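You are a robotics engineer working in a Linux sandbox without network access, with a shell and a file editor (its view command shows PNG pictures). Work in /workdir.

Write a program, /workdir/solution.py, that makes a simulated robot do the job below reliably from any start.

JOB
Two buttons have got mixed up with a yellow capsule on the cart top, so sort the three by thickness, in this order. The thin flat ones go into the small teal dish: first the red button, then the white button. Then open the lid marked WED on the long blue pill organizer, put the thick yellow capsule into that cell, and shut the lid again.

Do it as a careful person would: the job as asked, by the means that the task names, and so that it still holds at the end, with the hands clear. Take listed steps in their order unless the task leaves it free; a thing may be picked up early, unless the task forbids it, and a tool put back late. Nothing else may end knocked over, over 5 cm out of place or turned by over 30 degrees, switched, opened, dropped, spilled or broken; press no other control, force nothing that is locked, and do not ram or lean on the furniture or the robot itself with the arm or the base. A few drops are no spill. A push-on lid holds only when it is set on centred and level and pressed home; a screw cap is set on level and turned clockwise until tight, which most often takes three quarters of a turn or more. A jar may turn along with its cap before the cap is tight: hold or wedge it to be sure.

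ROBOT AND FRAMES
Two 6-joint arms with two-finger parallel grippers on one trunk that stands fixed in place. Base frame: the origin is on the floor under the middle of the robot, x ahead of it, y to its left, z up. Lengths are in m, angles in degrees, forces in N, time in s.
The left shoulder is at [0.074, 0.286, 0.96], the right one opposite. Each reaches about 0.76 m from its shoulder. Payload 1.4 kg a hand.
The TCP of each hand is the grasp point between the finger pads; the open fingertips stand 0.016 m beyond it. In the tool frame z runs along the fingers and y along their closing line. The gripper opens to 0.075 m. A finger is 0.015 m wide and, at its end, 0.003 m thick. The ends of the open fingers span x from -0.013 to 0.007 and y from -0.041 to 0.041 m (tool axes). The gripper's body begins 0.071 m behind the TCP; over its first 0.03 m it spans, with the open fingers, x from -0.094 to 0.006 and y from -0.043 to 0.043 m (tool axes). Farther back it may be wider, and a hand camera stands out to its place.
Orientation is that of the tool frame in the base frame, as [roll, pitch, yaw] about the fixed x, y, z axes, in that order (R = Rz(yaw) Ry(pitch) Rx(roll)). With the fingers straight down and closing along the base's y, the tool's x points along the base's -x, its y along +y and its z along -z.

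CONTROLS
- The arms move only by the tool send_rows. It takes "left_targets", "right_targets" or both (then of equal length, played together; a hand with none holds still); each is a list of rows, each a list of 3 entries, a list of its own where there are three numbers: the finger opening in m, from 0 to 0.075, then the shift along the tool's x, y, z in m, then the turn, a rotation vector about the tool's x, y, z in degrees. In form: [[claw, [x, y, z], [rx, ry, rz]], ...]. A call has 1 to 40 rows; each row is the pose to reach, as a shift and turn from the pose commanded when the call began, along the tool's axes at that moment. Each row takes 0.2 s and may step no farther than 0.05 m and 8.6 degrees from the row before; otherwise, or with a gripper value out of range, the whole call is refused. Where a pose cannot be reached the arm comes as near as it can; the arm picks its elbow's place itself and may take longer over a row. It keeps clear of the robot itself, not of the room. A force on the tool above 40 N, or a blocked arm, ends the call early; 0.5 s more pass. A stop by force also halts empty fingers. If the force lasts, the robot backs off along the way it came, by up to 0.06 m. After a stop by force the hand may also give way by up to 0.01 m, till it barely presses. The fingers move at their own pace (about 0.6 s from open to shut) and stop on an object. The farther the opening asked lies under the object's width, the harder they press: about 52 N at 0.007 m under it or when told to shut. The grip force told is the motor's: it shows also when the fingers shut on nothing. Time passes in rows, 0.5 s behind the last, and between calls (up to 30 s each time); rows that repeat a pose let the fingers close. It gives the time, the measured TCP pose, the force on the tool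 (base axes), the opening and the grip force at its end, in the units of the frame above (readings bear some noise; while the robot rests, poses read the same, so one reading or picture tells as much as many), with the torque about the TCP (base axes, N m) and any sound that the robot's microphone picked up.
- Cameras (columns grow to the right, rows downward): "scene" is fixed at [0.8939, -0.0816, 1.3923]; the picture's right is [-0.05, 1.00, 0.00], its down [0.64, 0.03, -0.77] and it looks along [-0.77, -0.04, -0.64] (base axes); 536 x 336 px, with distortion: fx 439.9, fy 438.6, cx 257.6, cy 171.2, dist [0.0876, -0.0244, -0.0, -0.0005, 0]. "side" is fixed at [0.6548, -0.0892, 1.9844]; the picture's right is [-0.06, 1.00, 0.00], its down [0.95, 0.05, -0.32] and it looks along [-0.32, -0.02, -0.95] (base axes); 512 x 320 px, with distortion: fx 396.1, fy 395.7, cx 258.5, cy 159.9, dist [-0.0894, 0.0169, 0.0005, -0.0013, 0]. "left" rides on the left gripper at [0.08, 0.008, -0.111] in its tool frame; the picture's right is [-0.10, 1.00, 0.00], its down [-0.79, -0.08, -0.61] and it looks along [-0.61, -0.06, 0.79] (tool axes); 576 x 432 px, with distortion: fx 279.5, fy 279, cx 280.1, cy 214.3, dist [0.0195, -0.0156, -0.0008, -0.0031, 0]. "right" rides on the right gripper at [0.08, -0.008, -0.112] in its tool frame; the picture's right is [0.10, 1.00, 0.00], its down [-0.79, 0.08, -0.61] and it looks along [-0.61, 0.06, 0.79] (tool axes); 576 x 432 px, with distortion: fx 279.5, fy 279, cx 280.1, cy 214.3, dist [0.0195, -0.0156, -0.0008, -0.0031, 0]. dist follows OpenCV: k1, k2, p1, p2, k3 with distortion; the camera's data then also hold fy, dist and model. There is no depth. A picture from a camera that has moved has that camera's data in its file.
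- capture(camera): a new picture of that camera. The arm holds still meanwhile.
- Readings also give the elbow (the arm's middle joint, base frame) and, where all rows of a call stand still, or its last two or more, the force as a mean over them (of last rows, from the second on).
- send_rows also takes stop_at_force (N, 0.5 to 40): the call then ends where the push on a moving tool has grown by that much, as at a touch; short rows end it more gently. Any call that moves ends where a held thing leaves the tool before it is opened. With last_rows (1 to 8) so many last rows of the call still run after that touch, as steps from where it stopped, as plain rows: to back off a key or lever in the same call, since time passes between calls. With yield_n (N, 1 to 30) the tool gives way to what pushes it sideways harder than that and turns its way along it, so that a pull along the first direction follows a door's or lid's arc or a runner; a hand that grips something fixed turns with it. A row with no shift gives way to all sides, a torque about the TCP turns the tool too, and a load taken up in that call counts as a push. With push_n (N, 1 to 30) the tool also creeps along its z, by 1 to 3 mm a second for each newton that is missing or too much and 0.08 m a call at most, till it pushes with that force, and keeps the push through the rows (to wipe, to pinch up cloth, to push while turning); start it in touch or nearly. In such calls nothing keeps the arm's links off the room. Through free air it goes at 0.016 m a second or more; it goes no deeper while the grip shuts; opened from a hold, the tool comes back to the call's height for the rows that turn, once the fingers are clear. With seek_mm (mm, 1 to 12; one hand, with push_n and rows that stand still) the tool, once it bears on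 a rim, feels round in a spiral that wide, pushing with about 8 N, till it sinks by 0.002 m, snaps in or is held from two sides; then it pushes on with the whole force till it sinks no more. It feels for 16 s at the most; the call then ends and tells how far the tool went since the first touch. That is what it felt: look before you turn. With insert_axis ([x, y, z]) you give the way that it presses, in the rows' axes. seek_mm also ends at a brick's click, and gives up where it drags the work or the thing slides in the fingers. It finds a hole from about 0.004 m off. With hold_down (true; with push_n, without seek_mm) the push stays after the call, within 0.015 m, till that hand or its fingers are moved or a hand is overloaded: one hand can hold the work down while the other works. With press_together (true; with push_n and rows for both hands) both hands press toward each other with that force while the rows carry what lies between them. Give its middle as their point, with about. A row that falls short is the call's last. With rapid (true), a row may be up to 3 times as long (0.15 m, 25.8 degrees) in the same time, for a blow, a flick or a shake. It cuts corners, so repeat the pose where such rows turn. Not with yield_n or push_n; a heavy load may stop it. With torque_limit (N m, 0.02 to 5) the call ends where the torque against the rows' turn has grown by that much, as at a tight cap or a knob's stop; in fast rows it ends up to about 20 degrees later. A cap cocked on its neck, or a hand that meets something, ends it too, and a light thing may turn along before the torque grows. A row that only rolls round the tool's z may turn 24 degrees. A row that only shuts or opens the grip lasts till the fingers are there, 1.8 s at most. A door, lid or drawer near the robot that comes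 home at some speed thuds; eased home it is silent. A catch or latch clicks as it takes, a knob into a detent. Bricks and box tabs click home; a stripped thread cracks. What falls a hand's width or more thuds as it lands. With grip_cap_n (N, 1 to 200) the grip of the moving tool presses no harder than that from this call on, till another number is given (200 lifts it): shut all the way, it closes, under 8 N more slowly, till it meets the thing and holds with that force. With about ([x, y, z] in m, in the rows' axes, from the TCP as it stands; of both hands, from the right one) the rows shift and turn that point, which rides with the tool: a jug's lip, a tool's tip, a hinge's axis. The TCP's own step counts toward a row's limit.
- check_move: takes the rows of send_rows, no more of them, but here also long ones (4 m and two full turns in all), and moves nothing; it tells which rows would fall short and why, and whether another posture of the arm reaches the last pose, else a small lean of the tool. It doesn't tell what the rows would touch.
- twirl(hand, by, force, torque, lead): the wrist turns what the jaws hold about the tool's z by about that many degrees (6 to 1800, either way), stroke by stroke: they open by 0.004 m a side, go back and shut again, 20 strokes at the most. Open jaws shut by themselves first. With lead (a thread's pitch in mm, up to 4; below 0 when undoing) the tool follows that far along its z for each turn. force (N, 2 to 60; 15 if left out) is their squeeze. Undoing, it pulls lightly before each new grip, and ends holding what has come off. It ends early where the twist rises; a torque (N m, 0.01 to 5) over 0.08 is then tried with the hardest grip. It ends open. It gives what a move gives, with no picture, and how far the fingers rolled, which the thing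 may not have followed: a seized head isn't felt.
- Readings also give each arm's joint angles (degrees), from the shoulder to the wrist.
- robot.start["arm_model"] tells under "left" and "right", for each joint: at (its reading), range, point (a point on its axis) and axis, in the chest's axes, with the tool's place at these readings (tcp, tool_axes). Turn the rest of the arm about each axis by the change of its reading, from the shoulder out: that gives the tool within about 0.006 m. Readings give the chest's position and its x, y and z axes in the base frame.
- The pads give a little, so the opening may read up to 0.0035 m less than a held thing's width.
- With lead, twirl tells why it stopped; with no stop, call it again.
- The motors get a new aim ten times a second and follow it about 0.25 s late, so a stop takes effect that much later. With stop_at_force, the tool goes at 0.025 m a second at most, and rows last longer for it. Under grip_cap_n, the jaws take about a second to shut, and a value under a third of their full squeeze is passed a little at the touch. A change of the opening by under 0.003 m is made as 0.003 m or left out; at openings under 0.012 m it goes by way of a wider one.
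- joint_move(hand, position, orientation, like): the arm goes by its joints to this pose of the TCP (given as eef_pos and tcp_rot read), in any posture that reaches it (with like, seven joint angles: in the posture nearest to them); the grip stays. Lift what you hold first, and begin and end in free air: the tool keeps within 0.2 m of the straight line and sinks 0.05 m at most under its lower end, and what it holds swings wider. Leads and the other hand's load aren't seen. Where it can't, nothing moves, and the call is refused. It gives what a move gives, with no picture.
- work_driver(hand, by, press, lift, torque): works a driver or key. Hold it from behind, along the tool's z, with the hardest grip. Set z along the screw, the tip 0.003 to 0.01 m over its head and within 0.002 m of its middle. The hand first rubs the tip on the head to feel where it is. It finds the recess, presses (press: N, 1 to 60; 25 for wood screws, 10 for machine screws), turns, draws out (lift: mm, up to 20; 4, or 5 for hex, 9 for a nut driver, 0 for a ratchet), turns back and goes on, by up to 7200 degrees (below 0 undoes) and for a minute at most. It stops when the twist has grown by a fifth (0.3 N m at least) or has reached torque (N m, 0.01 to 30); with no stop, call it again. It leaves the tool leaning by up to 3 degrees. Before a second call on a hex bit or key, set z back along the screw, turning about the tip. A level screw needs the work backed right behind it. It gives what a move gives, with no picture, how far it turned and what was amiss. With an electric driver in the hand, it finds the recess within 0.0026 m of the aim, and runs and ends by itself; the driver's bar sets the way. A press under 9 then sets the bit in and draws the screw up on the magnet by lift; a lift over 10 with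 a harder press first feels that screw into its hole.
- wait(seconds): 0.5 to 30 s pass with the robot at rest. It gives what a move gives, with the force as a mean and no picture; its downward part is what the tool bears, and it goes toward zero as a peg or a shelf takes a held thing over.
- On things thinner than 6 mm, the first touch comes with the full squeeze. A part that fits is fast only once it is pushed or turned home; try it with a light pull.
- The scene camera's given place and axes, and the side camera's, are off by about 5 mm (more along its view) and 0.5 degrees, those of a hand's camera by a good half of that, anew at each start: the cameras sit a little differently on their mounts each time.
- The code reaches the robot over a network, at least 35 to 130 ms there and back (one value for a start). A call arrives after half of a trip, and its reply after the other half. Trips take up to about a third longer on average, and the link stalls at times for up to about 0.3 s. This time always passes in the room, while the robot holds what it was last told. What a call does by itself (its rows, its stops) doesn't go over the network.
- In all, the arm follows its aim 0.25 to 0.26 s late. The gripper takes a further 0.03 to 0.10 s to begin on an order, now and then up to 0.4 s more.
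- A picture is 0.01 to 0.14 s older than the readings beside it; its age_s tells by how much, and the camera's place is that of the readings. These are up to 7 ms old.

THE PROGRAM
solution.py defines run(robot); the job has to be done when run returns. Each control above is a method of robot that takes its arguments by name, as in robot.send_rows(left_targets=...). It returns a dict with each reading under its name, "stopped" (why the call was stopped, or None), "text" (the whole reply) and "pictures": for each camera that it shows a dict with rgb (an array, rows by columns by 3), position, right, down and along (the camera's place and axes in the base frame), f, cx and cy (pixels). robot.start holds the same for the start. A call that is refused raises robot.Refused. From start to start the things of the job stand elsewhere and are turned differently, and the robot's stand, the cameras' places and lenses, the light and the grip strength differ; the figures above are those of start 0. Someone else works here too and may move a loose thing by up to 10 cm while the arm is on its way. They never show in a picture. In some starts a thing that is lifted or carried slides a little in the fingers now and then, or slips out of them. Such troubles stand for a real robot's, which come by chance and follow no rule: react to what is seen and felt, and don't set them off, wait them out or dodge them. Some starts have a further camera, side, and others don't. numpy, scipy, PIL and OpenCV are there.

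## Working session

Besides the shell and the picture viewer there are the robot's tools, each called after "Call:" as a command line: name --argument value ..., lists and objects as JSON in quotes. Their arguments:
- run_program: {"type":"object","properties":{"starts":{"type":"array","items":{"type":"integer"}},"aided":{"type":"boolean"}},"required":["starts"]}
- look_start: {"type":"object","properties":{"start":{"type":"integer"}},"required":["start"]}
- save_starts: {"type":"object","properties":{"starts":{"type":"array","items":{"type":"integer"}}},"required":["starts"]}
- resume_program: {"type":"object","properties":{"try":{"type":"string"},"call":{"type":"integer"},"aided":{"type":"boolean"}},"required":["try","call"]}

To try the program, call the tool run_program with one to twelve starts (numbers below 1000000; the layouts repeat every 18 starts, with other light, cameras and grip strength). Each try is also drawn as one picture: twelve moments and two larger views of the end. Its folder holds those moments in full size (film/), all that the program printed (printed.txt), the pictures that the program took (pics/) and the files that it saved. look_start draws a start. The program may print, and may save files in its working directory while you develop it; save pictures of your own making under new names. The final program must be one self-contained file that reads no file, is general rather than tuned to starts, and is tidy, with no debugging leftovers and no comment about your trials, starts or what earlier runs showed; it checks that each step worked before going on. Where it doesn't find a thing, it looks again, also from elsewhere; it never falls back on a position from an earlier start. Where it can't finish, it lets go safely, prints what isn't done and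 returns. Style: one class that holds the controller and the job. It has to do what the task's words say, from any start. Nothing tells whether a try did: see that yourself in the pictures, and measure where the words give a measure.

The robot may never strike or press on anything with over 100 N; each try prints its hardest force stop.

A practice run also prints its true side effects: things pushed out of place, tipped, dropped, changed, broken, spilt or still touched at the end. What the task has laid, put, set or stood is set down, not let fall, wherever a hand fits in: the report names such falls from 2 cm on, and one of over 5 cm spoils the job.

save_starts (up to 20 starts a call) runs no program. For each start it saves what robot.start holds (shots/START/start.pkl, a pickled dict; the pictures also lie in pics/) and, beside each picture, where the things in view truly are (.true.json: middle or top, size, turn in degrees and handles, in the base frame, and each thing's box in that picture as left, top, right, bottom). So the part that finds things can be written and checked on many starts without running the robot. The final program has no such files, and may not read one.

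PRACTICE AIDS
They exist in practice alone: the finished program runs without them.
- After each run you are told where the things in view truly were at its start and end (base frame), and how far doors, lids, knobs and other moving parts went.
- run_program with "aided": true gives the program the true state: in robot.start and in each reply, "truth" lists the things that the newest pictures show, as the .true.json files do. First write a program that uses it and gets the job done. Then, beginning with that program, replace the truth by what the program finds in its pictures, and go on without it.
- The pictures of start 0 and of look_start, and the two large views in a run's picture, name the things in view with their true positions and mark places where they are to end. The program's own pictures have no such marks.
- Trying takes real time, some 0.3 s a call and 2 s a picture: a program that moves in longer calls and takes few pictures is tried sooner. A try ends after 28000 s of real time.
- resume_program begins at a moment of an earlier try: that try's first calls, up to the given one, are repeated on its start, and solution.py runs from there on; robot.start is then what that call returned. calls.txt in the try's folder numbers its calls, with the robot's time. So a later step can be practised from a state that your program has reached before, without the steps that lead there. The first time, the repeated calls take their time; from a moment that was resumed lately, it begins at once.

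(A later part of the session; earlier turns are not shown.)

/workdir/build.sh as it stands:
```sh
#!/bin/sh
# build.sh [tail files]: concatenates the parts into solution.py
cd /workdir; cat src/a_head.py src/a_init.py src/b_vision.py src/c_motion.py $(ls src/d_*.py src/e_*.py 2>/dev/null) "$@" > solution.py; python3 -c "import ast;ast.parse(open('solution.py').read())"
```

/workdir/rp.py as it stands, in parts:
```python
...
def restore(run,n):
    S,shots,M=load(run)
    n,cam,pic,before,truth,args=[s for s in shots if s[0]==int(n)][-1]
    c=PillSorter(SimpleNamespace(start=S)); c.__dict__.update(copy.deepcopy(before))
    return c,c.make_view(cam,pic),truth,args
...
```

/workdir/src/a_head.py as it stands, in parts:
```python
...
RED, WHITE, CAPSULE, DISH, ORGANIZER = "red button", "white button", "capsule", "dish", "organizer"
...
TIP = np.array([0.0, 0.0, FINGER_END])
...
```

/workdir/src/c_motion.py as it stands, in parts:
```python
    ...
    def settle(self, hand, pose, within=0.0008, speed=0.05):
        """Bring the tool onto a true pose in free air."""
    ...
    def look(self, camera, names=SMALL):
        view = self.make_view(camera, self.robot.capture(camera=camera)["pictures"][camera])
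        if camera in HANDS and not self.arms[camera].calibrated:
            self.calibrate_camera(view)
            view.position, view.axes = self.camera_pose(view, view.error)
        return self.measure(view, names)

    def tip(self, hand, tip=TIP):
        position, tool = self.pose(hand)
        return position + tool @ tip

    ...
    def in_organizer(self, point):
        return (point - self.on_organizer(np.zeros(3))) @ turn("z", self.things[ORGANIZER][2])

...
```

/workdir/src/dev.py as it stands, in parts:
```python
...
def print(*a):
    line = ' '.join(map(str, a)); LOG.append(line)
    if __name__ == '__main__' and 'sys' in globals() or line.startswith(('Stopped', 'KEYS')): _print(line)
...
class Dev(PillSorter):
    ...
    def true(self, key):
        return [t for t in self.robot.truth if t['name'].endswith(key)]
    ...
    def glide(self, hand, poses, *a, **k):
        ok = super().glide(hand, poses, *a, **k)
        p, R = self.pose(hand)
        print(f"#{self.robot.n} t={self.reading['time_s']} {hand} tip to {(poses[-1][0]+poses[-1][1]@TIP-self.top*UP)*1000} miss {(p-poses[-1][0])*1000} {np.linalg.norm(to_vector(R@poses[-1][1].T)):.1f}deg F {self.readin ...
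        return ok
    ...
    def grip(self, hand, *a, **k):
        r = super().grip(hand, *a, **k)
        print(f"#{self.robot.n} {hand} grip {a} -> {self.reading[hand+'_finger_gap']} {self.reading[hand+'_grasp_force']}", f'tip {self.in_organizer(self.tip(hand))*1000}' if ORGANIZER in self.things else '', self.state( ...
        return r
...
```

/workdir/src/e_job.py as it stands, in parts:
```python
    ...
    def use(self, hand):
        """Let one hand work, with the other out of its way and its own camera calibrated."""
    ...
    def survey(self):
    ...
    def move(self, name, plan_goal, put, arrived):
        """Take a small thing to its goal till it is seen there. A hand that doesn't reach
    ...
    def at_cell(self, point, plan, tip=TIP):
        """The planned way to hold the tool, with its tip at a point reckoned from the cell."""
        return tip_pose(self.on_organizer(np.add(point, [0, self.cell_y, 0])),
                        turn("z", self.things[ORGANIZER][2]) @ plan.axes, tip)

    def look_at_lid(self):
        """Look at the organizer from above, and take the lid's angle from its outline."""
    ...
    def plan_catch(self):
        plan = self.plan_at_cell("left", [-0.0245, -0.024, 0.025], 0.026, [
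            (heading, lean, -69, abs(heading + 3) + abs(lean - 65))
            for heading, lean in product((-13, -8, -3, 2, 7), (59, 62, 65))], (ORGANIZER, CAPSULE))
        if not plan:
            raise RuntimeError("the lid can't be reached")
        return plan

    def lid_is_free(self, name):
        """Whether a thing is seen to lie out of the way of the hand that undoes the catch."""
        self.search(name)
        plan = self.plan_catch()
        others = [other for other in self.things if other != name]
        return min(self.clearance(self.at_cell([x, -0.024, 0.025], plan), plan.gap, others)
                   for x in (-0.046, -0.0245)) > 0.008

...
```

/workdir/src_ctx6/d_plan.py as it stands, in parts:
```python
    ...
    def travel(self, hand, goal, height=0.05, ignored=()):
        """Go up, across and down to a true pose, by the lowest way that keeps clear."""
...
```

```bash
cd /workdir; grep -E "==|AT |LID|FILLED| \| " runs/033_start14/log.txt | sed 's/the commanded.*//' | cut -c1-150 | head -120
```

```text
== survey #0
   #1 AT coat button [0.37, -0.097, 0.802] -134.0
   #1 AT pill dish [0.47, -0.213, 0.81] 0.0
   #1 AT coat button [0.382, -0.186, 0.802] 93.0
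   #1 AT fish oil capsule [0.38, -0.044, 0.805] -148.0
   #1 AT morning pill organizer [0.47, -0.023, 0.812] -90.0
== sort_button red button #6
== pick_up red button #6
   #10 AT coat button [0.386, -0.152, 0.802] -137.0
== pick_up red button #11
== put_in_dish red button #22
   #23 AT coat button [0.462, -0.2, 0.84] -122.0
== sort_button white button #32
== pick_up white button #32
== put_in_dish white button #45
   #46 AT coat button [0.479, -0.227, 0.835] 32.0
== open_lid #55
== pick_up capsule #64
== set_aside capsule #80
   #81 AT fish oil capsule [0.398, 0.019, 0.84] 178.0
   LID 0 org [([0.47, -0.023, 0.812], -90.0, 0)] lid [-0.0] 
== hold_organizer #95
== undo_catch 0.0 #104
   #113 AT morning pill organizer [0.476, -0.024, 0.812] -92.0
== swing_lid #123
   LID 0 org [([0.48, -0.025, 0.812], -94.0, 0)] lid [-0.0] 
== hold_organizer #140
== swing_lid #149
   #155 AT morning pill organizer [0.482, -0.026, 0.812] -95.0
== undo_catch 0.002 #156
   #162 AT morning pill organizer [0.49, -0.028, 0.812] -98.0
== swing_lid #172
   LID 0 org [([0.495, -0.029, 0.812], -101.0, 0)] lid [-0.0] 
== hold_organizer #188
   #193 AT morning pill organizer [0.496, -0.029, 0.812] -100.0
== swing_lid #197
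== undo_catch -0.002 #204
   #211 AT morning pill organizer [0.503, -0.032, 0.812] -104.0
   #215 AT morning pill organizer [0.509, -0.035, 0.812] -106.0
== swing_lid #222
   LID 0 org [([0.514, -0.037, 0.812], -109.0, 0)] lid [-0.0] 
== hold_organizer #238
== swing_lid #250
   #257 AT morning pill organizer [0.515, -0.038, 0.812] -110.0
== undo_catch 0.004 #260
   #267 AT morning pill organizer [0.525, -0.043, 0.812] -114.0
   #271 |  stopped in row 4 (left hand): the held thing left the tool; 
== swing_lid #277
   LID 0 org [([0.53, -0.045, 0.812], -116.0, 0)] lid [3.9] 
== hold_organizer #293
   #298 AT morning pill organizer [0.532, -0.044, 0.812] -116.0
== swing_lid #302
== undo_catch -0.004 #310
   #319 AT morning pill organizer [0.54, -0.051, 0.812] -121.0
== swing_lid #329
   LID 110 org [([0.543, -0.052, 0.812], -122.0, 0)] lid [110.0] 
== fill_cell #344
== pick_up capsule #344
   #365 AT fish oil capsule [0.404, 0.018, 0.842] -175.0
== put_in_cell capsule #365
   #366 AT fish oil capsule [0.49, -0.017, 0.842] 143.0
   #368 AT fish oil capsule [0.536, -0.048, 0.838] 144.0
   FILLED False 37 [([0.537, -0.048, 0.809], 144.0)]
== pick_up capsule #376
```

View /workdir/runs/033_start14/film.png

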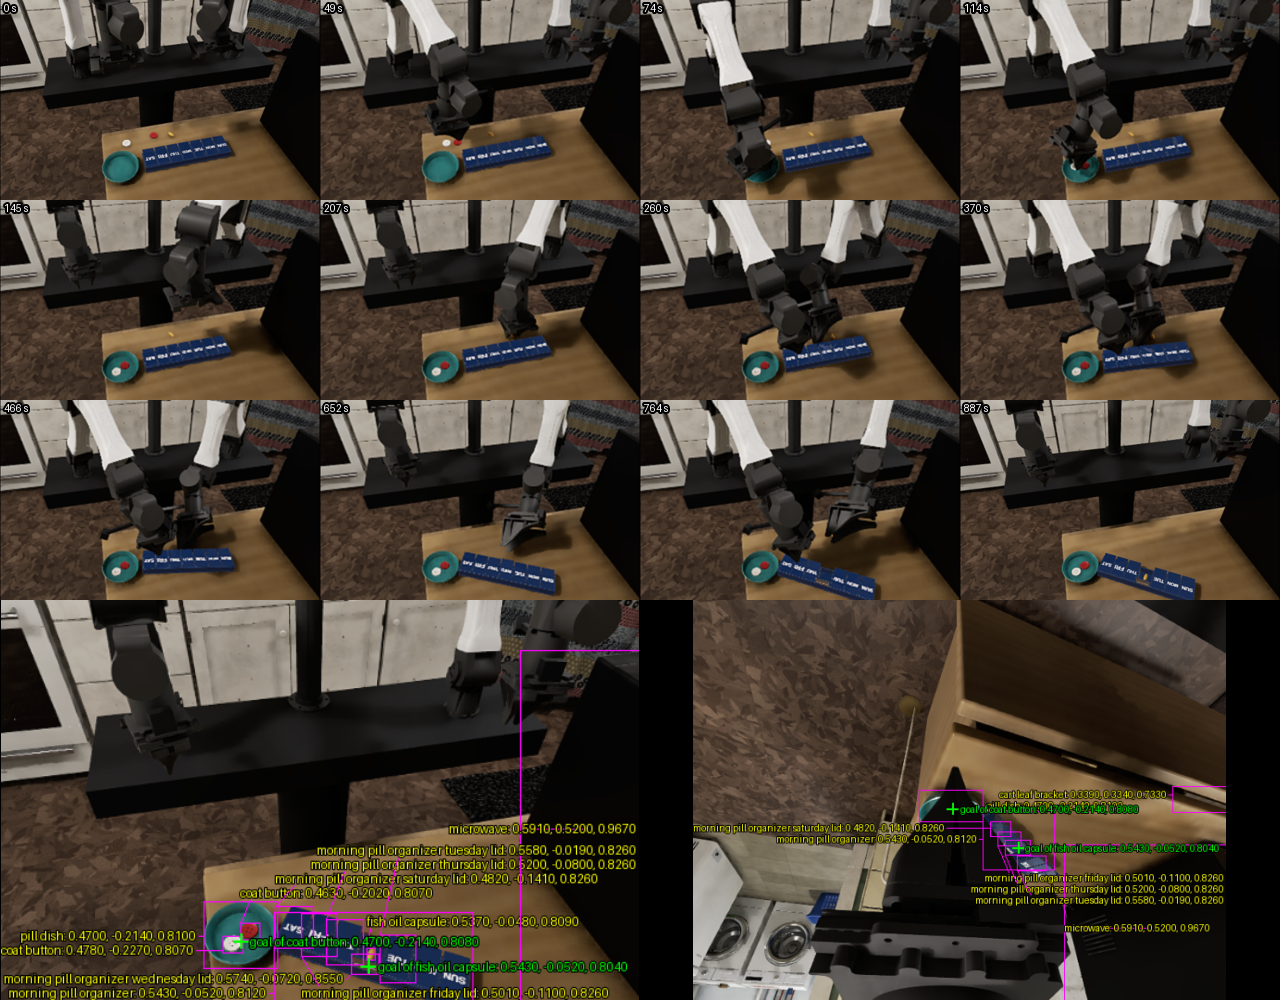

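```bash
cd /workdir && sed -n '/== hold_organizer #95/,/== undo_catch -0.002/p' runs/033_start14/log.txt | sed 's/org \[(\[//; s/the commanded.*//' | cut -c1-165 | grep -v "plan " | head -84
```

```text
== hold_organizer #95
#96 right grip (0.0, 20.0) -> 0.0 35.8 tip [-209.4 -259.4  150.1] 
#97 t=238.9 right tip to [455.2 -98.5  60.6] miss [1.1 0.5 0.2] 0.3deg F [0.3, 0.0, 2.0] 
#98 look left err [-3.3 14.7 -7.   4.4  3.7 -1. ] A org[-3.9  7.5]
#99 t=241.3 right tip to [453.7 -93.4  37.6] miss [ 0.7 -0.8  1.3] 0.4deg F [0.0, -0.1, 2.1] 
#100 t=243.3 right tip to [453.7 -93.4  28.6] miss [0.  0.2 4.9] 0.4deg F [-1.3, -3.3, 4.8] 
#101 bear right [-0. -0. -8.] F [-0.5, -0.5, 11.2] tip [-12.8 -79.   31.9] 0.47, -0.023, 0.812], -90.0, 0)] lid [-0.0] 
#102 bear right [ -0.  -0. -16.] F [0.0, -1.1, 19.2] tip [-13.5 -79.5  30.1] 0.47, -0.023, 0.812], -90.0, 0)] lid [-0.0] 
#104 look left err [-3.3 14.5 -7.2  4.5  3.6 -1. ] A org[-3.9  7.7]
== undo_catch 0.0 #104
#105 left grip (0.026,) -> 0.0257 0.0 tip [-73.9 -62.   54.5] 0.47, -0.023, 0.812], -90.0, 0)] lid [-0.0] 
#106 t=253.6 left tip to [411.  -37.5  35. ] miss [ 1.  -0.8  0.9] 0.4deg F [-0.7, -0.5, 2.6] 
#107 t=255.3 left tip to [420.  -37.6  25. ] miss [ 1.5 -4.4  4.9] 1.0deg F [-3.1, 2.4, 2.8] 
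#108 t=256.9 left tip to [420.  -37.6  25. ] miss [ 0.1  0.6 -1. ] 0.4deg F [-0.6, -0.1, 2.5] 
#109 t=258.5 left tip to [420.  -37.6  25. ] miss [ 0.1  0.6 -0.9] 0.2deg F [-1.4, 0.4, 0.8] 
#110 t=260.1 left tip to [420.  -37.6  25. ] miss [-0.   0.3  0.3] 0.5deg F [0.5, 0.2, -2.9] 
#111 t=262.7 left tip to [442.5 -37.7  25. ] miss [-6.2 -2.2 -0.6] 0.6deg F [-5.3, 3.0, 2.7] 
#112 left grip (0.02,) -> 0.0203 0.5 tip [-29.  -26.3  26.9] 0.473, -0.023, 0.812], -91.0, 0)] lid [-0.0] 
   #113 AT morning pill organizer [0.476, -0.024, 0.812] -92.0
#113 t=266.3 left tip to [441.5 -37.7  12. ] miss [-2.5 -6.8 13.3] 2.6deg F [-6.1, 2.5, 5.6] 
#114 bear left [ -0.  -0. -11.] F [0.4, -1.1, 8.4] tip [-30.2 -31.6  21.7] 0.476, -0.024, 0.812], -92.0, 0)] lid [-0.0] 
#115 left grip (0.0165, 55.0) -> 0.0175 5.2 tip [-29.8 -32.3  22.7] 0.477, -0.024, 0.812], -93.0, 0)] lid [-0.0] 
#116 left grip (0.013, 55.0) -> 0.0137 5.7 tip [-29.7 -32.8  24.1] 0.478, -0.025, 0.812], -93.0, 0)] lid [-0.0] 
#117 left grip (0.0095, 55.0) -> 0.0105 19.3 tip [-29.6 -33.   24.9] 0.479, -0.025, 0.812], -94.0, 0)] lid [-0.0] 
#118 left grip (0.006, 55.0) -> 0.0101 29.6 tip [-29.6 -33.   25.2] 0.479, -0.025, 0.812], -94.0, 0)] lid [-0.0] 
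#119 left grip (0.0025, 55.0) -> 0.0094 51.2 tip [-29.5 -32.9  25.3] 0.479, -0.025, 0.812], -94.0, 0)] lid [-0.0] 
#120 left grip (0.02,) -> 0.0211 3.0 tip [-31.  -31.4  21.2] 0.479, -0.025, 0.812], -94.0, 0)] lid [-0.0] 
#121 relax left F [-0.9, -0.5, 0.6] 0.479, -0.025, 0.812], -94.0, 0)] lid [-0.0] 
#122 left grip (0.026,) -> 0.0261 0.1 tip [-29.4 -31.   24.8] 0.479, -0.025, 0.812], -94.0, 0)] lid [-0.0] 
#123 t=284.4 left tip to [401.  -37.5  45. ] miss [ 1.5 -1.2  2. ] 0.6deg F [2.7, -2.2, -2.4] 
== swing_lid #123
#124 left grip (0.04,) -> 0.0402 0.1 tip [-64.2 -23.1  45.9] 0.479, -0.025, 0.812], -94.0, 0)] lid [-0.0] 
#125 look left err [ -5.7  18.2 -11.1   3.4   2.9  -0.2]  org[-8.1  9.7]
#126 t=288.5 left tip to [432.3 -27.7  32.9] miss [-0.1  1.2  2. ] 0.6deg F [-2.2, 1.6, 1.4] 
#127 t=290.1 left tip to [432.3 -27.7  32.9] miss [ 0.4 -0.7 -0.2] 0.3deg F [-2.0, 2.8, 1.8] 
#128 t=292.0 left tip to [450.3 -27.8  32.9] miss [-4.6 -0.7 -3.7] 1.0deg F [-5.0, 3.1, 1.2] 
#129 t=294.9 left tip to [457.1 -26.8  64.7] miss [-13.1   1.  -24.4] 4.7deg F [-1.7, -0.5, -6.3] 
#130 t=297.9 left tip to [432.3 -27.7  32.9] miss [-0.3  0.3 -1.1] 0.7deg F [1.8, -2.1, -3.5] 
#131 t=300.1 left tip to [405.8 -37.4  45. ] miss [ 1.  -1.2  2.2] 0.4deg F [1.7, -1.7, -3.6] 
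#132 relax right F [-0.5, -1.1, 2.3] 0.48, -0.025, 0.812], -94.0, 0)] lid [-0.0] 
#133 t=303.5 right tip to [458.1 -95.6  83.9] miss [-2.6  0.2 -7.7] 1.0deg F [0.9, -0.1, -2.2] 
#134 t=309.2 right tip to [ 260. -280.  150.] miss [-1.6 -0.9  0. ] 0.4deg F [2.2, 0.8, 2.2] 
#136 t=320.2 left tip to [450.9 -15.3 120. ] miss [-0.2 -0.5  0.2] 0.3deg F [-3.8, 3.0, -0.8] 
#137 look left err [-8.7 16.5 -2.1  2.8  2.2  0. ] A org[-6.2  4. ] dis[ 3.5 -0.6] red[ 4.8 -1.5] whi[ 4.9 -1.1]
   LID 0 0.48, -0.025, 0.812], -94.0, 0)] lid [-0.0] 
#138 left grip (0.026,) -> 0.0261 0.0 tip [-25.7   1.9 129.4] 0.48, -0.025, 0.812], -94.0, 0)] lid [-0.0] 
#140 t=332.6 left tip to [396.1 -72.1  65. ] miss [-2.   1.2 -3.8] 0.7deg F [0.5, 0.5, 2.9] 
== hold_organizer #140
#141 right grip (0.0, 20.0) -> 0.0 35.9 tip [-202.8 -271.1  149.6] 
#142 t=339.1 right tip to [457.9 -98.3  60.6] miss [ 2.7 -0.2  1.5] 0.8deg F [-0.6, -0.8, 2.0] 
#143 look left err [-7.1 14.2 -7.3  4.4  4.1 -0.2] A org[-8.   7.5]
#144 t=341.4 right tip to [455.6 -94.7  37.6] miss [-0.7  0.5 -0.4] 0.3deg F [-0.1, -0.8, 1.1] 
#145 t=343.4 right tip to [455.6 -94.7  28.6] miss [-0.6  0.5  5.1] 0.4deg F [-0.7, -1.5, 4.9] 
#146 bear right [-0. -0. -8.] F [-1.5, -1.0, 9.5] tip [-17.6 -77.3  32.1] 0.48, -0.025, 0.812], -94.0, 0)] lid [-0.0] 
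#147 bear right [ -0.  -0. -16.] F [-3.0, -1.1, 18.3] tip [-18.3 -77.9  30.2] 0.48, -0.025, 0.812], -94.0, 0)] lid [-0.0] 
#149 look left err [-7.2 14.1 -7.2  4.4  4.1 -0.1] A org[-7.9  7.6]
== swing_lid #149
#150 left grip (0.04,) -> 0.0402 0.1 tip [-73.7 -59.   54.3] 0.48, -0.025, 0.812], -94.0, 0)] lid [-0.0] 
#151 look left err [-7.4 14.  -7.3  4.4  4.1 -0.1] A org[-7.7  7.7]
#152 t=354.6 left tip to [433.1 -27.6  32.9] miss [ 0.3 -0.1  0. ] 0.4deg F [-1.0, -1.2, 2.1] 
#153 t=356.6 left tip to [451.1 -28.6  32.9] miss [-6.9 -5.2 -3.9] 1.9deg F [-6.0, 1.1, 1.6] 
#154 t=359.6 left tip to [457.9 -28.   64.7] miss [-11.9  -1.1 -22.4] 4.9deg F [-0.8, -1.3, -5.2] 
   #155 AT morning pill organizer [0.482, -0.026, 0.812] -95.0
#155 t=362.4 left tip to [433.1 -27.6  32.9] miss [ 0.3  1.1 -1.5] 0.8deg F [1.9, -2.4, -2.3] 
#156 t=364.6 left tip to [406.1 -35.9  45. ] miss [ 0.5  1.2 -0.9] 0.2deg F [1.9, -1.2, -3.4] 
== undo_catch 0.002 #156
#157 left grip (0.026,) -> 0.0261 0.2 tip [-64.8 -20.8  45. ] 0.482, -0.026, 0.812], -95.0, 0)] lid [-0.0] 
#158 t=368.0 left tip to [416.2 -34.5  35. ] miss [ 0.4 -1.1  1.8] 0.4deg F [-1.5, 1.2, 2.6] 
#159 t=369.7 left tip to [425.2 -35.   25. ] miss [ 0.7 -0.   0.7] 0.2deg F [-1.9, 0.7, 1.9] 
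#160 t=372.3 left tip to [447.6 -36.3  25. ] miss [-4.9 -1.1 -0.8] 0.5deg F [-6.2, 4.4, 4.0] 
#161 left grip (0.02,) -> 0.0207 1.4 tip [-26.2 -24.7  26.6] 0.487, -0.027, 0.812], -97.0, 0)] lid [-0.0] 
   #162 AT morning pill organizer [0.49, -0.028, 0.812] -98.0
#162 t=375.7 left tip to [446.6 -36.3  12. ] miss [ 0.5 -5.3 13.3] 3.0deg F [-5.3, 3.4, 5.4] 
#163 bear left [ -0.  -0. -11.] F [-1.2, -0.9, 9.0] tip [-28.  -26.2  21.1] 0.491, -0.028, 0.812], -99.0, 0)] lid [-0.0] 
#164 left grip (0.0165, 55.0) -> 0.0175 5.5 tip [-26.4 -28.2  22.1] 0.492, -0.028, 0.812], -99.0, 0)] lid [-0.0] 
#165 left grip (0.013, 55.0) -> 0.0144 6.1 tip [-26.1 -28.5  23.6] 0.492, -0.029, 0.812], -99.0, 0)] lid [-0.0] 
#166 left grip (0.0095, 55.0) -> 0.0109 10.4 tip [-26.1 -28.8  24.7] 0.493, -0.029, 0.812], -100.0, 0)] lid [0.1] 
#167 left grip (0.006, 55.0) -> 0.0086 32.8 tip [-26.  -28.9  25.6] 0.494, -0.029, 0.812], -100.0, 0)] lid [1.9] 
#168 left grip (0.0025, 55.0) -> 0.0086 32.9 tip [-26.  -28.9  25.6] 0.494, -0.029, 0.812], -100.0, 0)] lid [1.9] 
#169 left grip (0.02,) -> 0.0211 3.6 tip [-27.3 -27.5  20.8] 0.494, -0.029, 0.812], -100.0, 0)] lid [-0.0] 
#170 relax left F [-1.5, 1.5, 3.5] 0.494, -0.029, 0.812], -100.0, 0)] lid [-0.0] 
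#171 left grip (0.026,) -> 0.0265 0.1 tip [-25.3 -28.2  26.8] 0.494, -0.029, 0.812], -100.0, 0)] lid [-0.0] 
#172 t=394.0 left tip to [406.2 -33.9  45. ] miss [-0.5 -0.5  0. ] 0.1deg F [2.4, -1.1, -2.5] 
== swing_lid #172
```

```bash
cd /workdir && for d in runs/033_start{7,8,10,15,16,17}; do echo "-- $d"; sed -n '/== undo_catch/,/== swing/p' $d/log.txt | grep -E "undo|grip \(0.0[0-2][0-9]*,( 55|\))|bear left|\|" | grep -v "0.026," | sed 's/org \[(\[//; s/the commanded.*//;s/stopped in row . (left hand): //' | cut -c1-130; grep "40 N" $d/log.txt | cut -c1-100; done
```

```text
-- runs/033_start7
== undo_catch 0.0 #74
#79 left grip (0.02,) -> 0.0202 1.5 tip [-26.4 -22.8  21.5] 0.499, 0.07, 0.812], -90.0, 0)] lid [-0.0] 
#81 bear left [ -0.  -0. -11.] F [1.5, -1.4, 9.2] tip [-25.9 -25.   17.2] 0.503, 0.069, 0.812], -92.0, 0)] lid [-0.0] 
#82 left grip (0.0165, 55.0) -> 0.0176 5.9 tip [-25.3 -25.9  18.3] 0.504, 0.069, 0.812], -92.0, 0)] lid [-0.0] 
   #83 |  the held thing left the tool; 
#85 left grip (0.013, 55.0) -> 0.0132 0.1 tip [-22.9 -26.3  25.3] 0.507, 0.068, 0.812], -94.0, 0)] lid [10.5] 
#86 left grip (0.02,) -> 0.0202 0.0 tip [-22.9 -26.3  25.2] 0.507, 0.068, 0.812], -94.0, 0)] lid [10.5] 
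-- runs/033_start8
== undo_catch 0.0 #86
#93 left grip (0.02,) -> 0.0201 0.1 tip [-26.  -21.2  22.7] 0.472, 0.114, 0.812], -90.0, 0)] lid [-0.0] 
#95 bear left [ -0.  -0. -11.] F [0.7, 0.3, 4.7] tip [-26.1 -23.4  13.4] 0.472, 0.114, 0.812], -90.0, 0)] lid [-0.0] 
#96 left grip (0.0165, 55.0) -> 0.0171 3.7 tip [-25.6 -23.5  14.4] 0.472, 0.114, 0.812], -90.0, 0)] lid [-0.0] 
#97 left grip (0.013, 55.0) -> 0.0141 13.3 tip [-25.4 -24.4  15.8] 0.472, 0.114, 0.812], -90.0, 0)] lid [0.2] 
   #98 |  the held thing left the tool; 
#100 left grip (0.0095, 55.0) -> 0.0093 0.1 tip [-23.4 -23.8  21.3] 0.475, 0.114, 0.812], -91.0, 0)] lid [5.0] 
#101 left grip (0.02,) -> 0.0204 0.1 tip [-23.3 -23.6  21.3] 0.475, 0.114, 0.812], -91.0, 0)] lid [4.9] 
-- runs/033_start10
== undo_catch 0.0 #90
#97 left grip (0.02,) -> 0.02 0.2 tip [-27.5 -21.3  21.2] 0.441, 0.07, 0.812], -90.0, 0)] lid [0.0] 
#99 bear left [ -0.  -0. -11.] F [0.4, 1.8, 7.9] tip [-27.2 -23.4  10.7] 0.441, 0.07, 0.812], -90.0, 0)] lid [-0.0] 
#100 left grip (0.0165, 55.0) -> 0.017 3.3 tip [-26.2 -24.2  11.9] 0.441, 0.07, 0.812], -90.0, 0)] lid [-0.0] 
   #101 |  the held thing left the tool; 
#103 left grip (0.013, 55.0) -> 0.0115 0.1 tip [-24.  -25.8  16.9] 0.443, 0.07, 0.812], -91.0, 0)] lid [6.8] 
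#104 left grip (0.02,) -> 0.0204 0.1 tip [-23.9 -25.7  16.9] 0.443, 0.07, 0.812], -91.0, 0)] lid [6.8] 
-- runs/033_start15
== undo_catch 0.0 #109
#115 left grip (0.02,) -> 0.0199 1.2 tip [-25.7 -24.4  25.2] 0.524, 0.103, 0.812], -91.0, 0)] lid [-0.0] 
#117 bear left [ -0.  -0. -11.] F [2.5, -2.8, 7.9] tip [-25.3 -27.8  20.1] 0.528, 0.101, 0.812], -93.0, 0)] lid [-0.0] 
#118 left grip (0.0165, 55.0) -> 0.017 4.5 tip [-25.5 -27.6  21.3] 0.529, 0.101, 0.812], -93.0, 0)] lid [-0.0] 
#119 left grip (0.013, 55.0) -> 0.0138 4.2 tip [-25.3 -27.9  22.4] 0.53, 0.101, 0.812], -94.0, 0)] lid [-0.0] 
   #120 |  the held thing left the tool; 
#122 left grip (0.0095, 55.0) -> 0.0085 59.7 tip [-23.9 -27.7  29.9] 0.53, 0.101, 0.812], -94.0, 0)] lid [8.5] 
#123 left grip (0.02,) -> 0.0204 0.1 tip [-23.9 -28.2  30.3] 0.531, 0.101, 0.812], -94.0, 0)] lid [10.5] 
   #181 |  stopped in row 7 (left hand): the force on the tool passed its limit at 40 N (the reading
-- runs/033_start16
== undo_catch 0.0 #81
#87 left grip (0.02,) -> 0.0207 0.1 tip [-24.5 -24.2  23.9] 0.521, 0.075, 0.812], -90.0, 0)] lid [-0.0] 
#89 bear left [ -0.  -0. -11.] F [-1.6, 0.3, 10.3] tip [-23.6 -28.4  17.8] 0.525, 0.074, 0.812], -92.0, 0)] lid [-0.0] 
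#90 left grip (0.0165, 55.0) -> 0.0168 4.6 tip [-23.5 -28.4  19.3] 0.526, 0.074, 0.812], -92.0, 0)] lid [-0.0] 
#91 left grip (0.013, 55.0) -> 0.0137 5.4 tip [-23.5 -28.8  20.3] 0.527, 0.074, 0.812], -93.0, 0)] lid [0.0] 
#92 left grip (0.0095, 55.0) -> 0.0105 11.8 tip [-23.2 -29.   20.9] 0.528, 0.074, 0.812], -93.0, 0)] lid [10.3] 
#93 left grip (0.006, 55.0) -> 0.0101 32.2 tip [-22.8 -28.7  21. ] 0.528, 0.074, 0.812], -93.0, 0)] lid [10.1] 
#94 left grip (0.0025, 55.0) -> 0.0097 58.3 tip [-22.9 -28.8  21. ] 0.528, 0.074, 0.812], -93.0, 0)] lid [9.8] 
#95 left grip (0.02,) -> 0.0203 3.3 tip [-24.2 -27.8  17.8] 0.528, 0.074, 0.812], -93.0, 0)] lid [10.0] 
-- runs/033_start17
== undo_catch 0.0 #83
#89 left grip (0.02,) -> 0.0206 0.0 tip [-23.4 -21.2  22.4] 0.451, 0.021, 0.812], -90.0, 0)] lid [-0.0] 
#91 bear left [ -0.  -0. -11.] F [-1.6, 0.4, 9.3] tip [-23.9 -23.1  14.7] 0.451, 0.021, 0.812], -90.0, 0)] lid [-0.0] 
#92 left grip (0.0165, 55.0) -> 0.017 4.4 tip [-23.3 -24.4  16.2] 0.452, 0.021, 0.812], -91.0, 0)] lid [-0.0] 
#93 left grip (0.013, 55.0) -> 0.0146 8.3 tip [-22.8 -24.5  16.6] 0.453, 0.021, 0.812], -91.0, 0)] lid [0.0] 
#94 left grip (0.0095, 55.0) -> 0.0107 7.4 tip [-21.9 -24.7  18.4] 0.455, 0.02, 0.812], -92.0, 0)] lid [8.8] 
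#95 left grip (0.006, 55.0) -> 0.01 26.9 tip [-22.7 -25.3  18. ] 0.455, 0.02, 0.812], -92.0, 0)] lid [8.3] 
#96 left grip (0.0025, 55.0) -> 0.0099 26.5 tip [-22.5 -25.4  18. ] 0.455, 0.02, 0.812], -92.0, 0)] lid [8.1] 
#97 left grip (0.02,) -> 0.0206 3.1 tip [-24.2 -24.4  14.6] 0.455, 0.02, 0.812], -92.0, 0)] lid [8.1] 
   #158 |  stopped in row 2 (left hand): the force on the tool passed its limit at 40 N (the reading
```

```bash
cd /workdir && grep -h "tips" runs/033_start*/log.txt runs/029_start*/log.txt | sed 's/ err.*tips/ tips/' | tr '\n' ';'; python3 rp.py 33s14:104,125 33s10:90 33s16:81 | grep -v "^  "
```

```text
#6 look right tips [-4.4 -2.7  5.8] True;#74 look left tips [-3.2 -1.5  7. ] True;#6 look right tips [ 2.1 -1.9 -2.1] True;#62 look left tips [ 1.1 -2.2  0.7] True;#6 look right tips [ 2.8 -2.2 -3.8] True;#66 look left tips [-4.6  4.3  3.2] False;#69 look left tips [-4.6  4.4  2.3] True;#3 look right tips [-4.   0.5 -0.5] True;#59 look left tips [-2.3  1.6  5.9] False;#62 look left tips [-2.3  1.6  5.8] True;#8 look right tips [ 0.7 -1.   0.9] True;#64 look left tips [-0.6 -1.5  3. ] False;#67 look left tips [-0.6 -1.5  2.3] True;#3 look right tips [ 2.7 -0.5  1.9] True;#58 look left tips [ 1.9 -1.7  0.9] True;#3 look right tips [ 7.4 -2.  -1.5] False;#6 look right tips [ 7.6 -1.9 -2.1] True;#66 look left tips [2.2 0.7 1.5] False;#69 look left tips [2.3 0.7 1.2] True;#6 look right tips [-4.4 -2.7  5.8] True;#61 look left tips [-3.2 -1.5  6.9] True;#3 look right tips [-2.6 -0.2  2.4] True;#61 look left tips [2.  0.6 2.2] True;#6 look right tips [-5.   0.8  5.6] True;#60 look left tips [2.3 0.8 1.7] True;#3 look right tips [-1.8  0.5  7.1] True;#61 look left tips [ 0.2 -1.1 -1. ] True;#3 look right tips [ 2.7 -0.5  1.9] True;#58 look left tips [ 1.9 -1.7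  1. ] True;#3 look right tips [ 7.4 -2.  -1.7] False;#6 look right tips [ 7.6 -1.9 -2.1] True;33s14 104 left err [-3.3 14.5 -7.2  4.5  3.6 -1. ] A org[-3.9  7.7]
33s14 125 left err [ -5.7  18.2 -11.1   3.4   2.9  -0.2]  org[-8.1  9.7]
33s10 90 left err [-3.1 -2.6 -2.7  0.1 -3.4 -0.6] A org[4.3 2.1]
33s16 81 left err [  1.7   8.4 -11.8  -0.4   1.4   0.7] A org[1.3 3.6]
```

View /workdir/view/a.png

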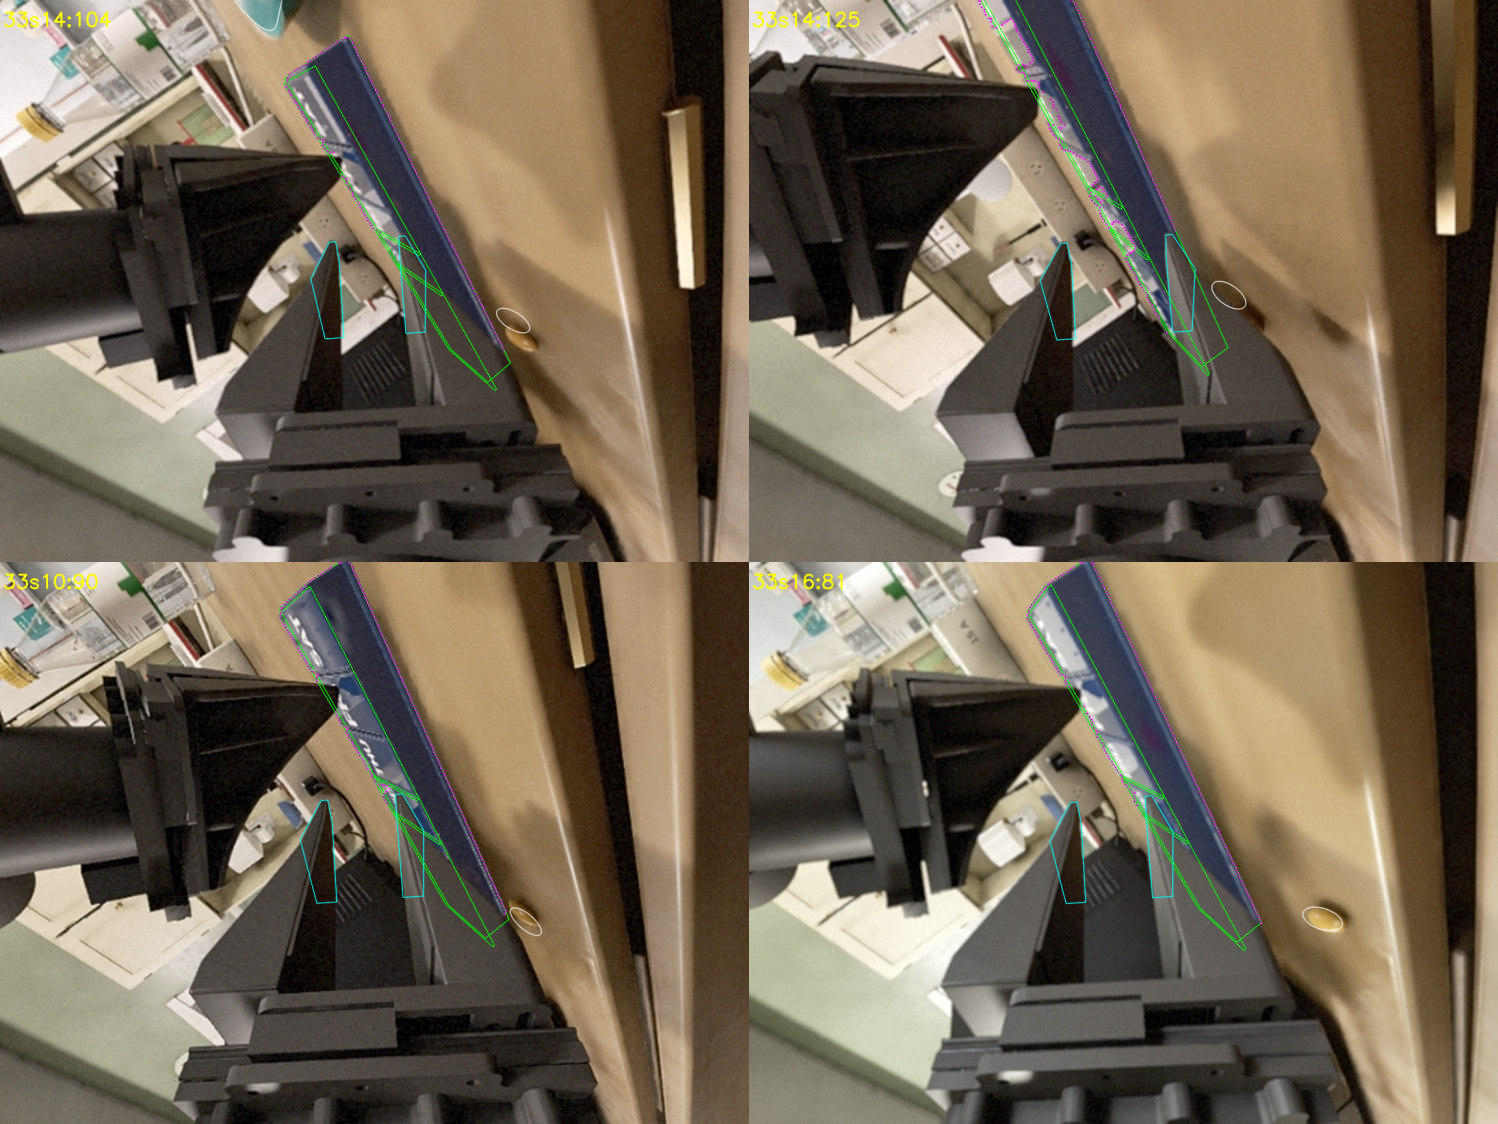

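```bash
cd /workdir && cat > /tmp/t.py <<'E'
exec(open('rp.py').read().split("if __name__")[0])
c,v,truth,args=restore('33s14',104)
for t in truth: print({k:x for k,x in t.items()})
E
python3 /tmp/t.py | cut -c1-330
```

```text
{'name': 'coat button', 'centre': [0.463, -0.202, 0.807], 'size': [0.025, 0.025, 0.004], 'yaw': -122.0, 'tilt': 0, 'foot_top_z': [0.805, 0.809]}
{'name': 'pill dish', 'centre': [0.47, -0.213, 0.81], 'size': [0.1, 0.098, 0.021], 'yaw': 0.0, 'tilt': 0, 'foot_top_z': [0.8, 0.821]}
{'name': 'coat button', 'centre': [0.478, -0.227, 0.807], 'size': [0.025, 0.025, 0.004], 'yaw': 35.0, 'tilt': 0, 'foot_top_z': [0.805, 0.809]}
{'name': 'morning pill organizer wednesday lid', 'centre': [0.465, -0.023, 0.826], 'handles': [[0.438, -0.023, 0.826]], 'moves': 'turns', 'axis': [0.0, 1.0, 0.0], 'pivot': [0.496, -0.023, 0.826], 'now': -0.0, 'shut_open': [0.0, 110.0]}
{'name': 'fish oil capsule', 'centre': [0.402, 0.021, 0.805], 'size': [0.024, 0.01, 0.01], 'yaw': 178.0, 'tilt': 35, 'foot_top_z': [0.797, 0.812]}
{'name': 'morning pill organizer wednesday cell', 'top': [0.47, -0.023, 0.804], 'size': [0.028, 0.04], 'yaw': -90.0}
{'name': 'morning pill organizer friday lid', 'centre': [0.465, -0.094, 0.826], 'handles': [[0.438, -0.094, 0.826]], 'moves': 'turns', 'axis': [0.0, 1.0, 0.0], 'pivot': [0.496, -0.094, 0.826], 'now': -0.0, 'shut_open': [0.0, 110.0]}
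{'name': 'morning pill organizer saturday lid', 'centre': [0.465, -0.13, 0.826], 'handles': [[0.438, -0.13, 0.826]], 'moves': 'turns', 'axis': [0.0, 1.0, 0.0], 'pivot': [0.496, -0.13, 0.826], 'now': -0.0, 'shut_open': [0.0, 110.0]}
{'name': 'morning pill organizer thursday lid', 'centre': [0.465, -0.059, 0.826], 'handles': [[0.438, -0.059, 0.826]], 'moves': 'turns', 'axis': [0.0, 1.0, 0.0], 'pivot': [0.496, -0.059, 0.826], 'now': -0.0, 'shut_open': [0.0, 110.0]}
{'name': 'morning pill organizer', 'centre': [0.47, -0.023, 0.812], 'size': [0.252, 0.052, 0.024], 'yaw': -90.0, 'tilt': 0, 'foot_top_z': [0.8, 0.824]}
{'name': 'morning pill organizer tuesday lid', 'centre': [0.465, 0.013, 0.826], 'handles': [[0.438, 0.013, 0.826]], 'moves': 'turns', 'axis': [0.0, 1.0, 0.0], 'pivot': [0.496, 0.013, 0.826], 'now': -0.0, 'shut_open': [0.0, 110.0]}
{'name': 'morning pill organizer monday lid', 'centre': [0.465, 0.048, 0.826], 'handles': [[0.438, 0.048, 0.826]], 'moves': 'turns', 'axis': [0.0, 1.0, 0.0], 'pivot': [0.496, 0.048, 0.826], 'now': -0.0, 'shut_open': [0.0, 110.0]}
{'name': 'morning pill organizer sunday lid', 'centre': [0.465, 0.084, 0.826], 'handles': [[0.438, 0.084, 0.826]], 'moves': 'turns', 'axis': [0.0, 1.0, 0.0], 'pivot': [0.496, 0.084, 0.826], 'now': -0.0, 'shut_open': [0.0, 110.0]}
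{'name': 'water bottle', 'centre': [0.75, -0.233, 0.906], 'size': [0.064, 0.064, 0.213], 'yaw': 90.0, 'tilt': 0, 'foot_top_z': [0.8, 1.013]}
{'name': 'lid', 'centre': [0.75, -0.233, 1.01], 'size': [0.032, 0.032, 0.013], 'yaw': 90.0, 'tilt': 0, 'foot_top_z': [1.003, 1.016]}
{'name': 'microwave cord', 'centre': [0.75, 0.164, 0.812], 'corners': [[0.75, 0.248, 0.83], [0.75, 0.248, 0.83], [0.75, 0.1, 0.815], [0.773, 0.1, 0.83]], 'top_z': 0.83}
```

```bash
cd /workdir && cat > exp/e20.py <<'E'
def job(c):
    c.survey(); c.use('left')
    if not c.lid_is_free(CAPSULE):
        c.move(CAPSULE, c.plan_aside, c.set_aside, c.lid_is_free); c.use('left')
    c.look_at_lid(); plan=c.plan_catch(); c.grip('left',plan.gap)
    print('== ROLLED')
    c.travel('left', c.at_cell([-0.10,-0.08,0.125],plan), 0.06); c.look('left')
    c.glide('left', [c.at_cell([-0.09,-0.075,0.095],plan)]); c.look('left')
    keep=c.error['left'].copy(), dict(c.things)
    for p in ([-0.075,-0.055,0.065],[-0.05,-0.03,0.045]):
        c.glide('left', [c.at_cell(p,plan)]); c.look('left')
        c.error['left'],c.things=keep[0].copy(),dict(keep[1])
    print('== CONTACT')
    c.grip('left',0.04); finger=TIP+[0,0.02,0]
    c.settle('left',c.at_cell([-0.046,-0.005,0.012],plan,finger),0.001)
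    x0=c.true('organizer')[0]['centre'][0]
    for x in np.arange(-0.036,-0.012,0.002):
        c.glide('left',[c.at_cell([x,-0.005,0.012],plan,finger)],0.02,touching=True)
        d=c.true('organizer')[0]['centre'][0]-x0
        print('WALL',c.in_organizer(c.tip('left',finger))*1000,round(d*1000))
        if d>0.0025: break
    c.glide('left',[c.at_cell([-0.055,-0.005,0.014],plan,finger)],0.03)
    c.glide('left',[c.at_cell([-0.055,-0.02,0.06],plan)],0.05)
    c.grip('left',0.0,20.)
    c.settle('left',c.at_cell([-0.012,-0.02,0.042],plan),0.001)
    for z in np.arange(0.038,0.012,-0.003):
        c.glide('left',[c.at_cell([-0.012,-0.02,z],plan)],0.02,touching=True)
        print('TOP',round(z*1000),c.in_organizer(c.tip('left'))*1000,c.reading['left_force'])
    c.glide('left',[c.at_cell([-0.055,-0.02,0.08],plan)],0.05)
E
./build.sh src/dev.py exp/e20.py
```

```text
(no output)
```

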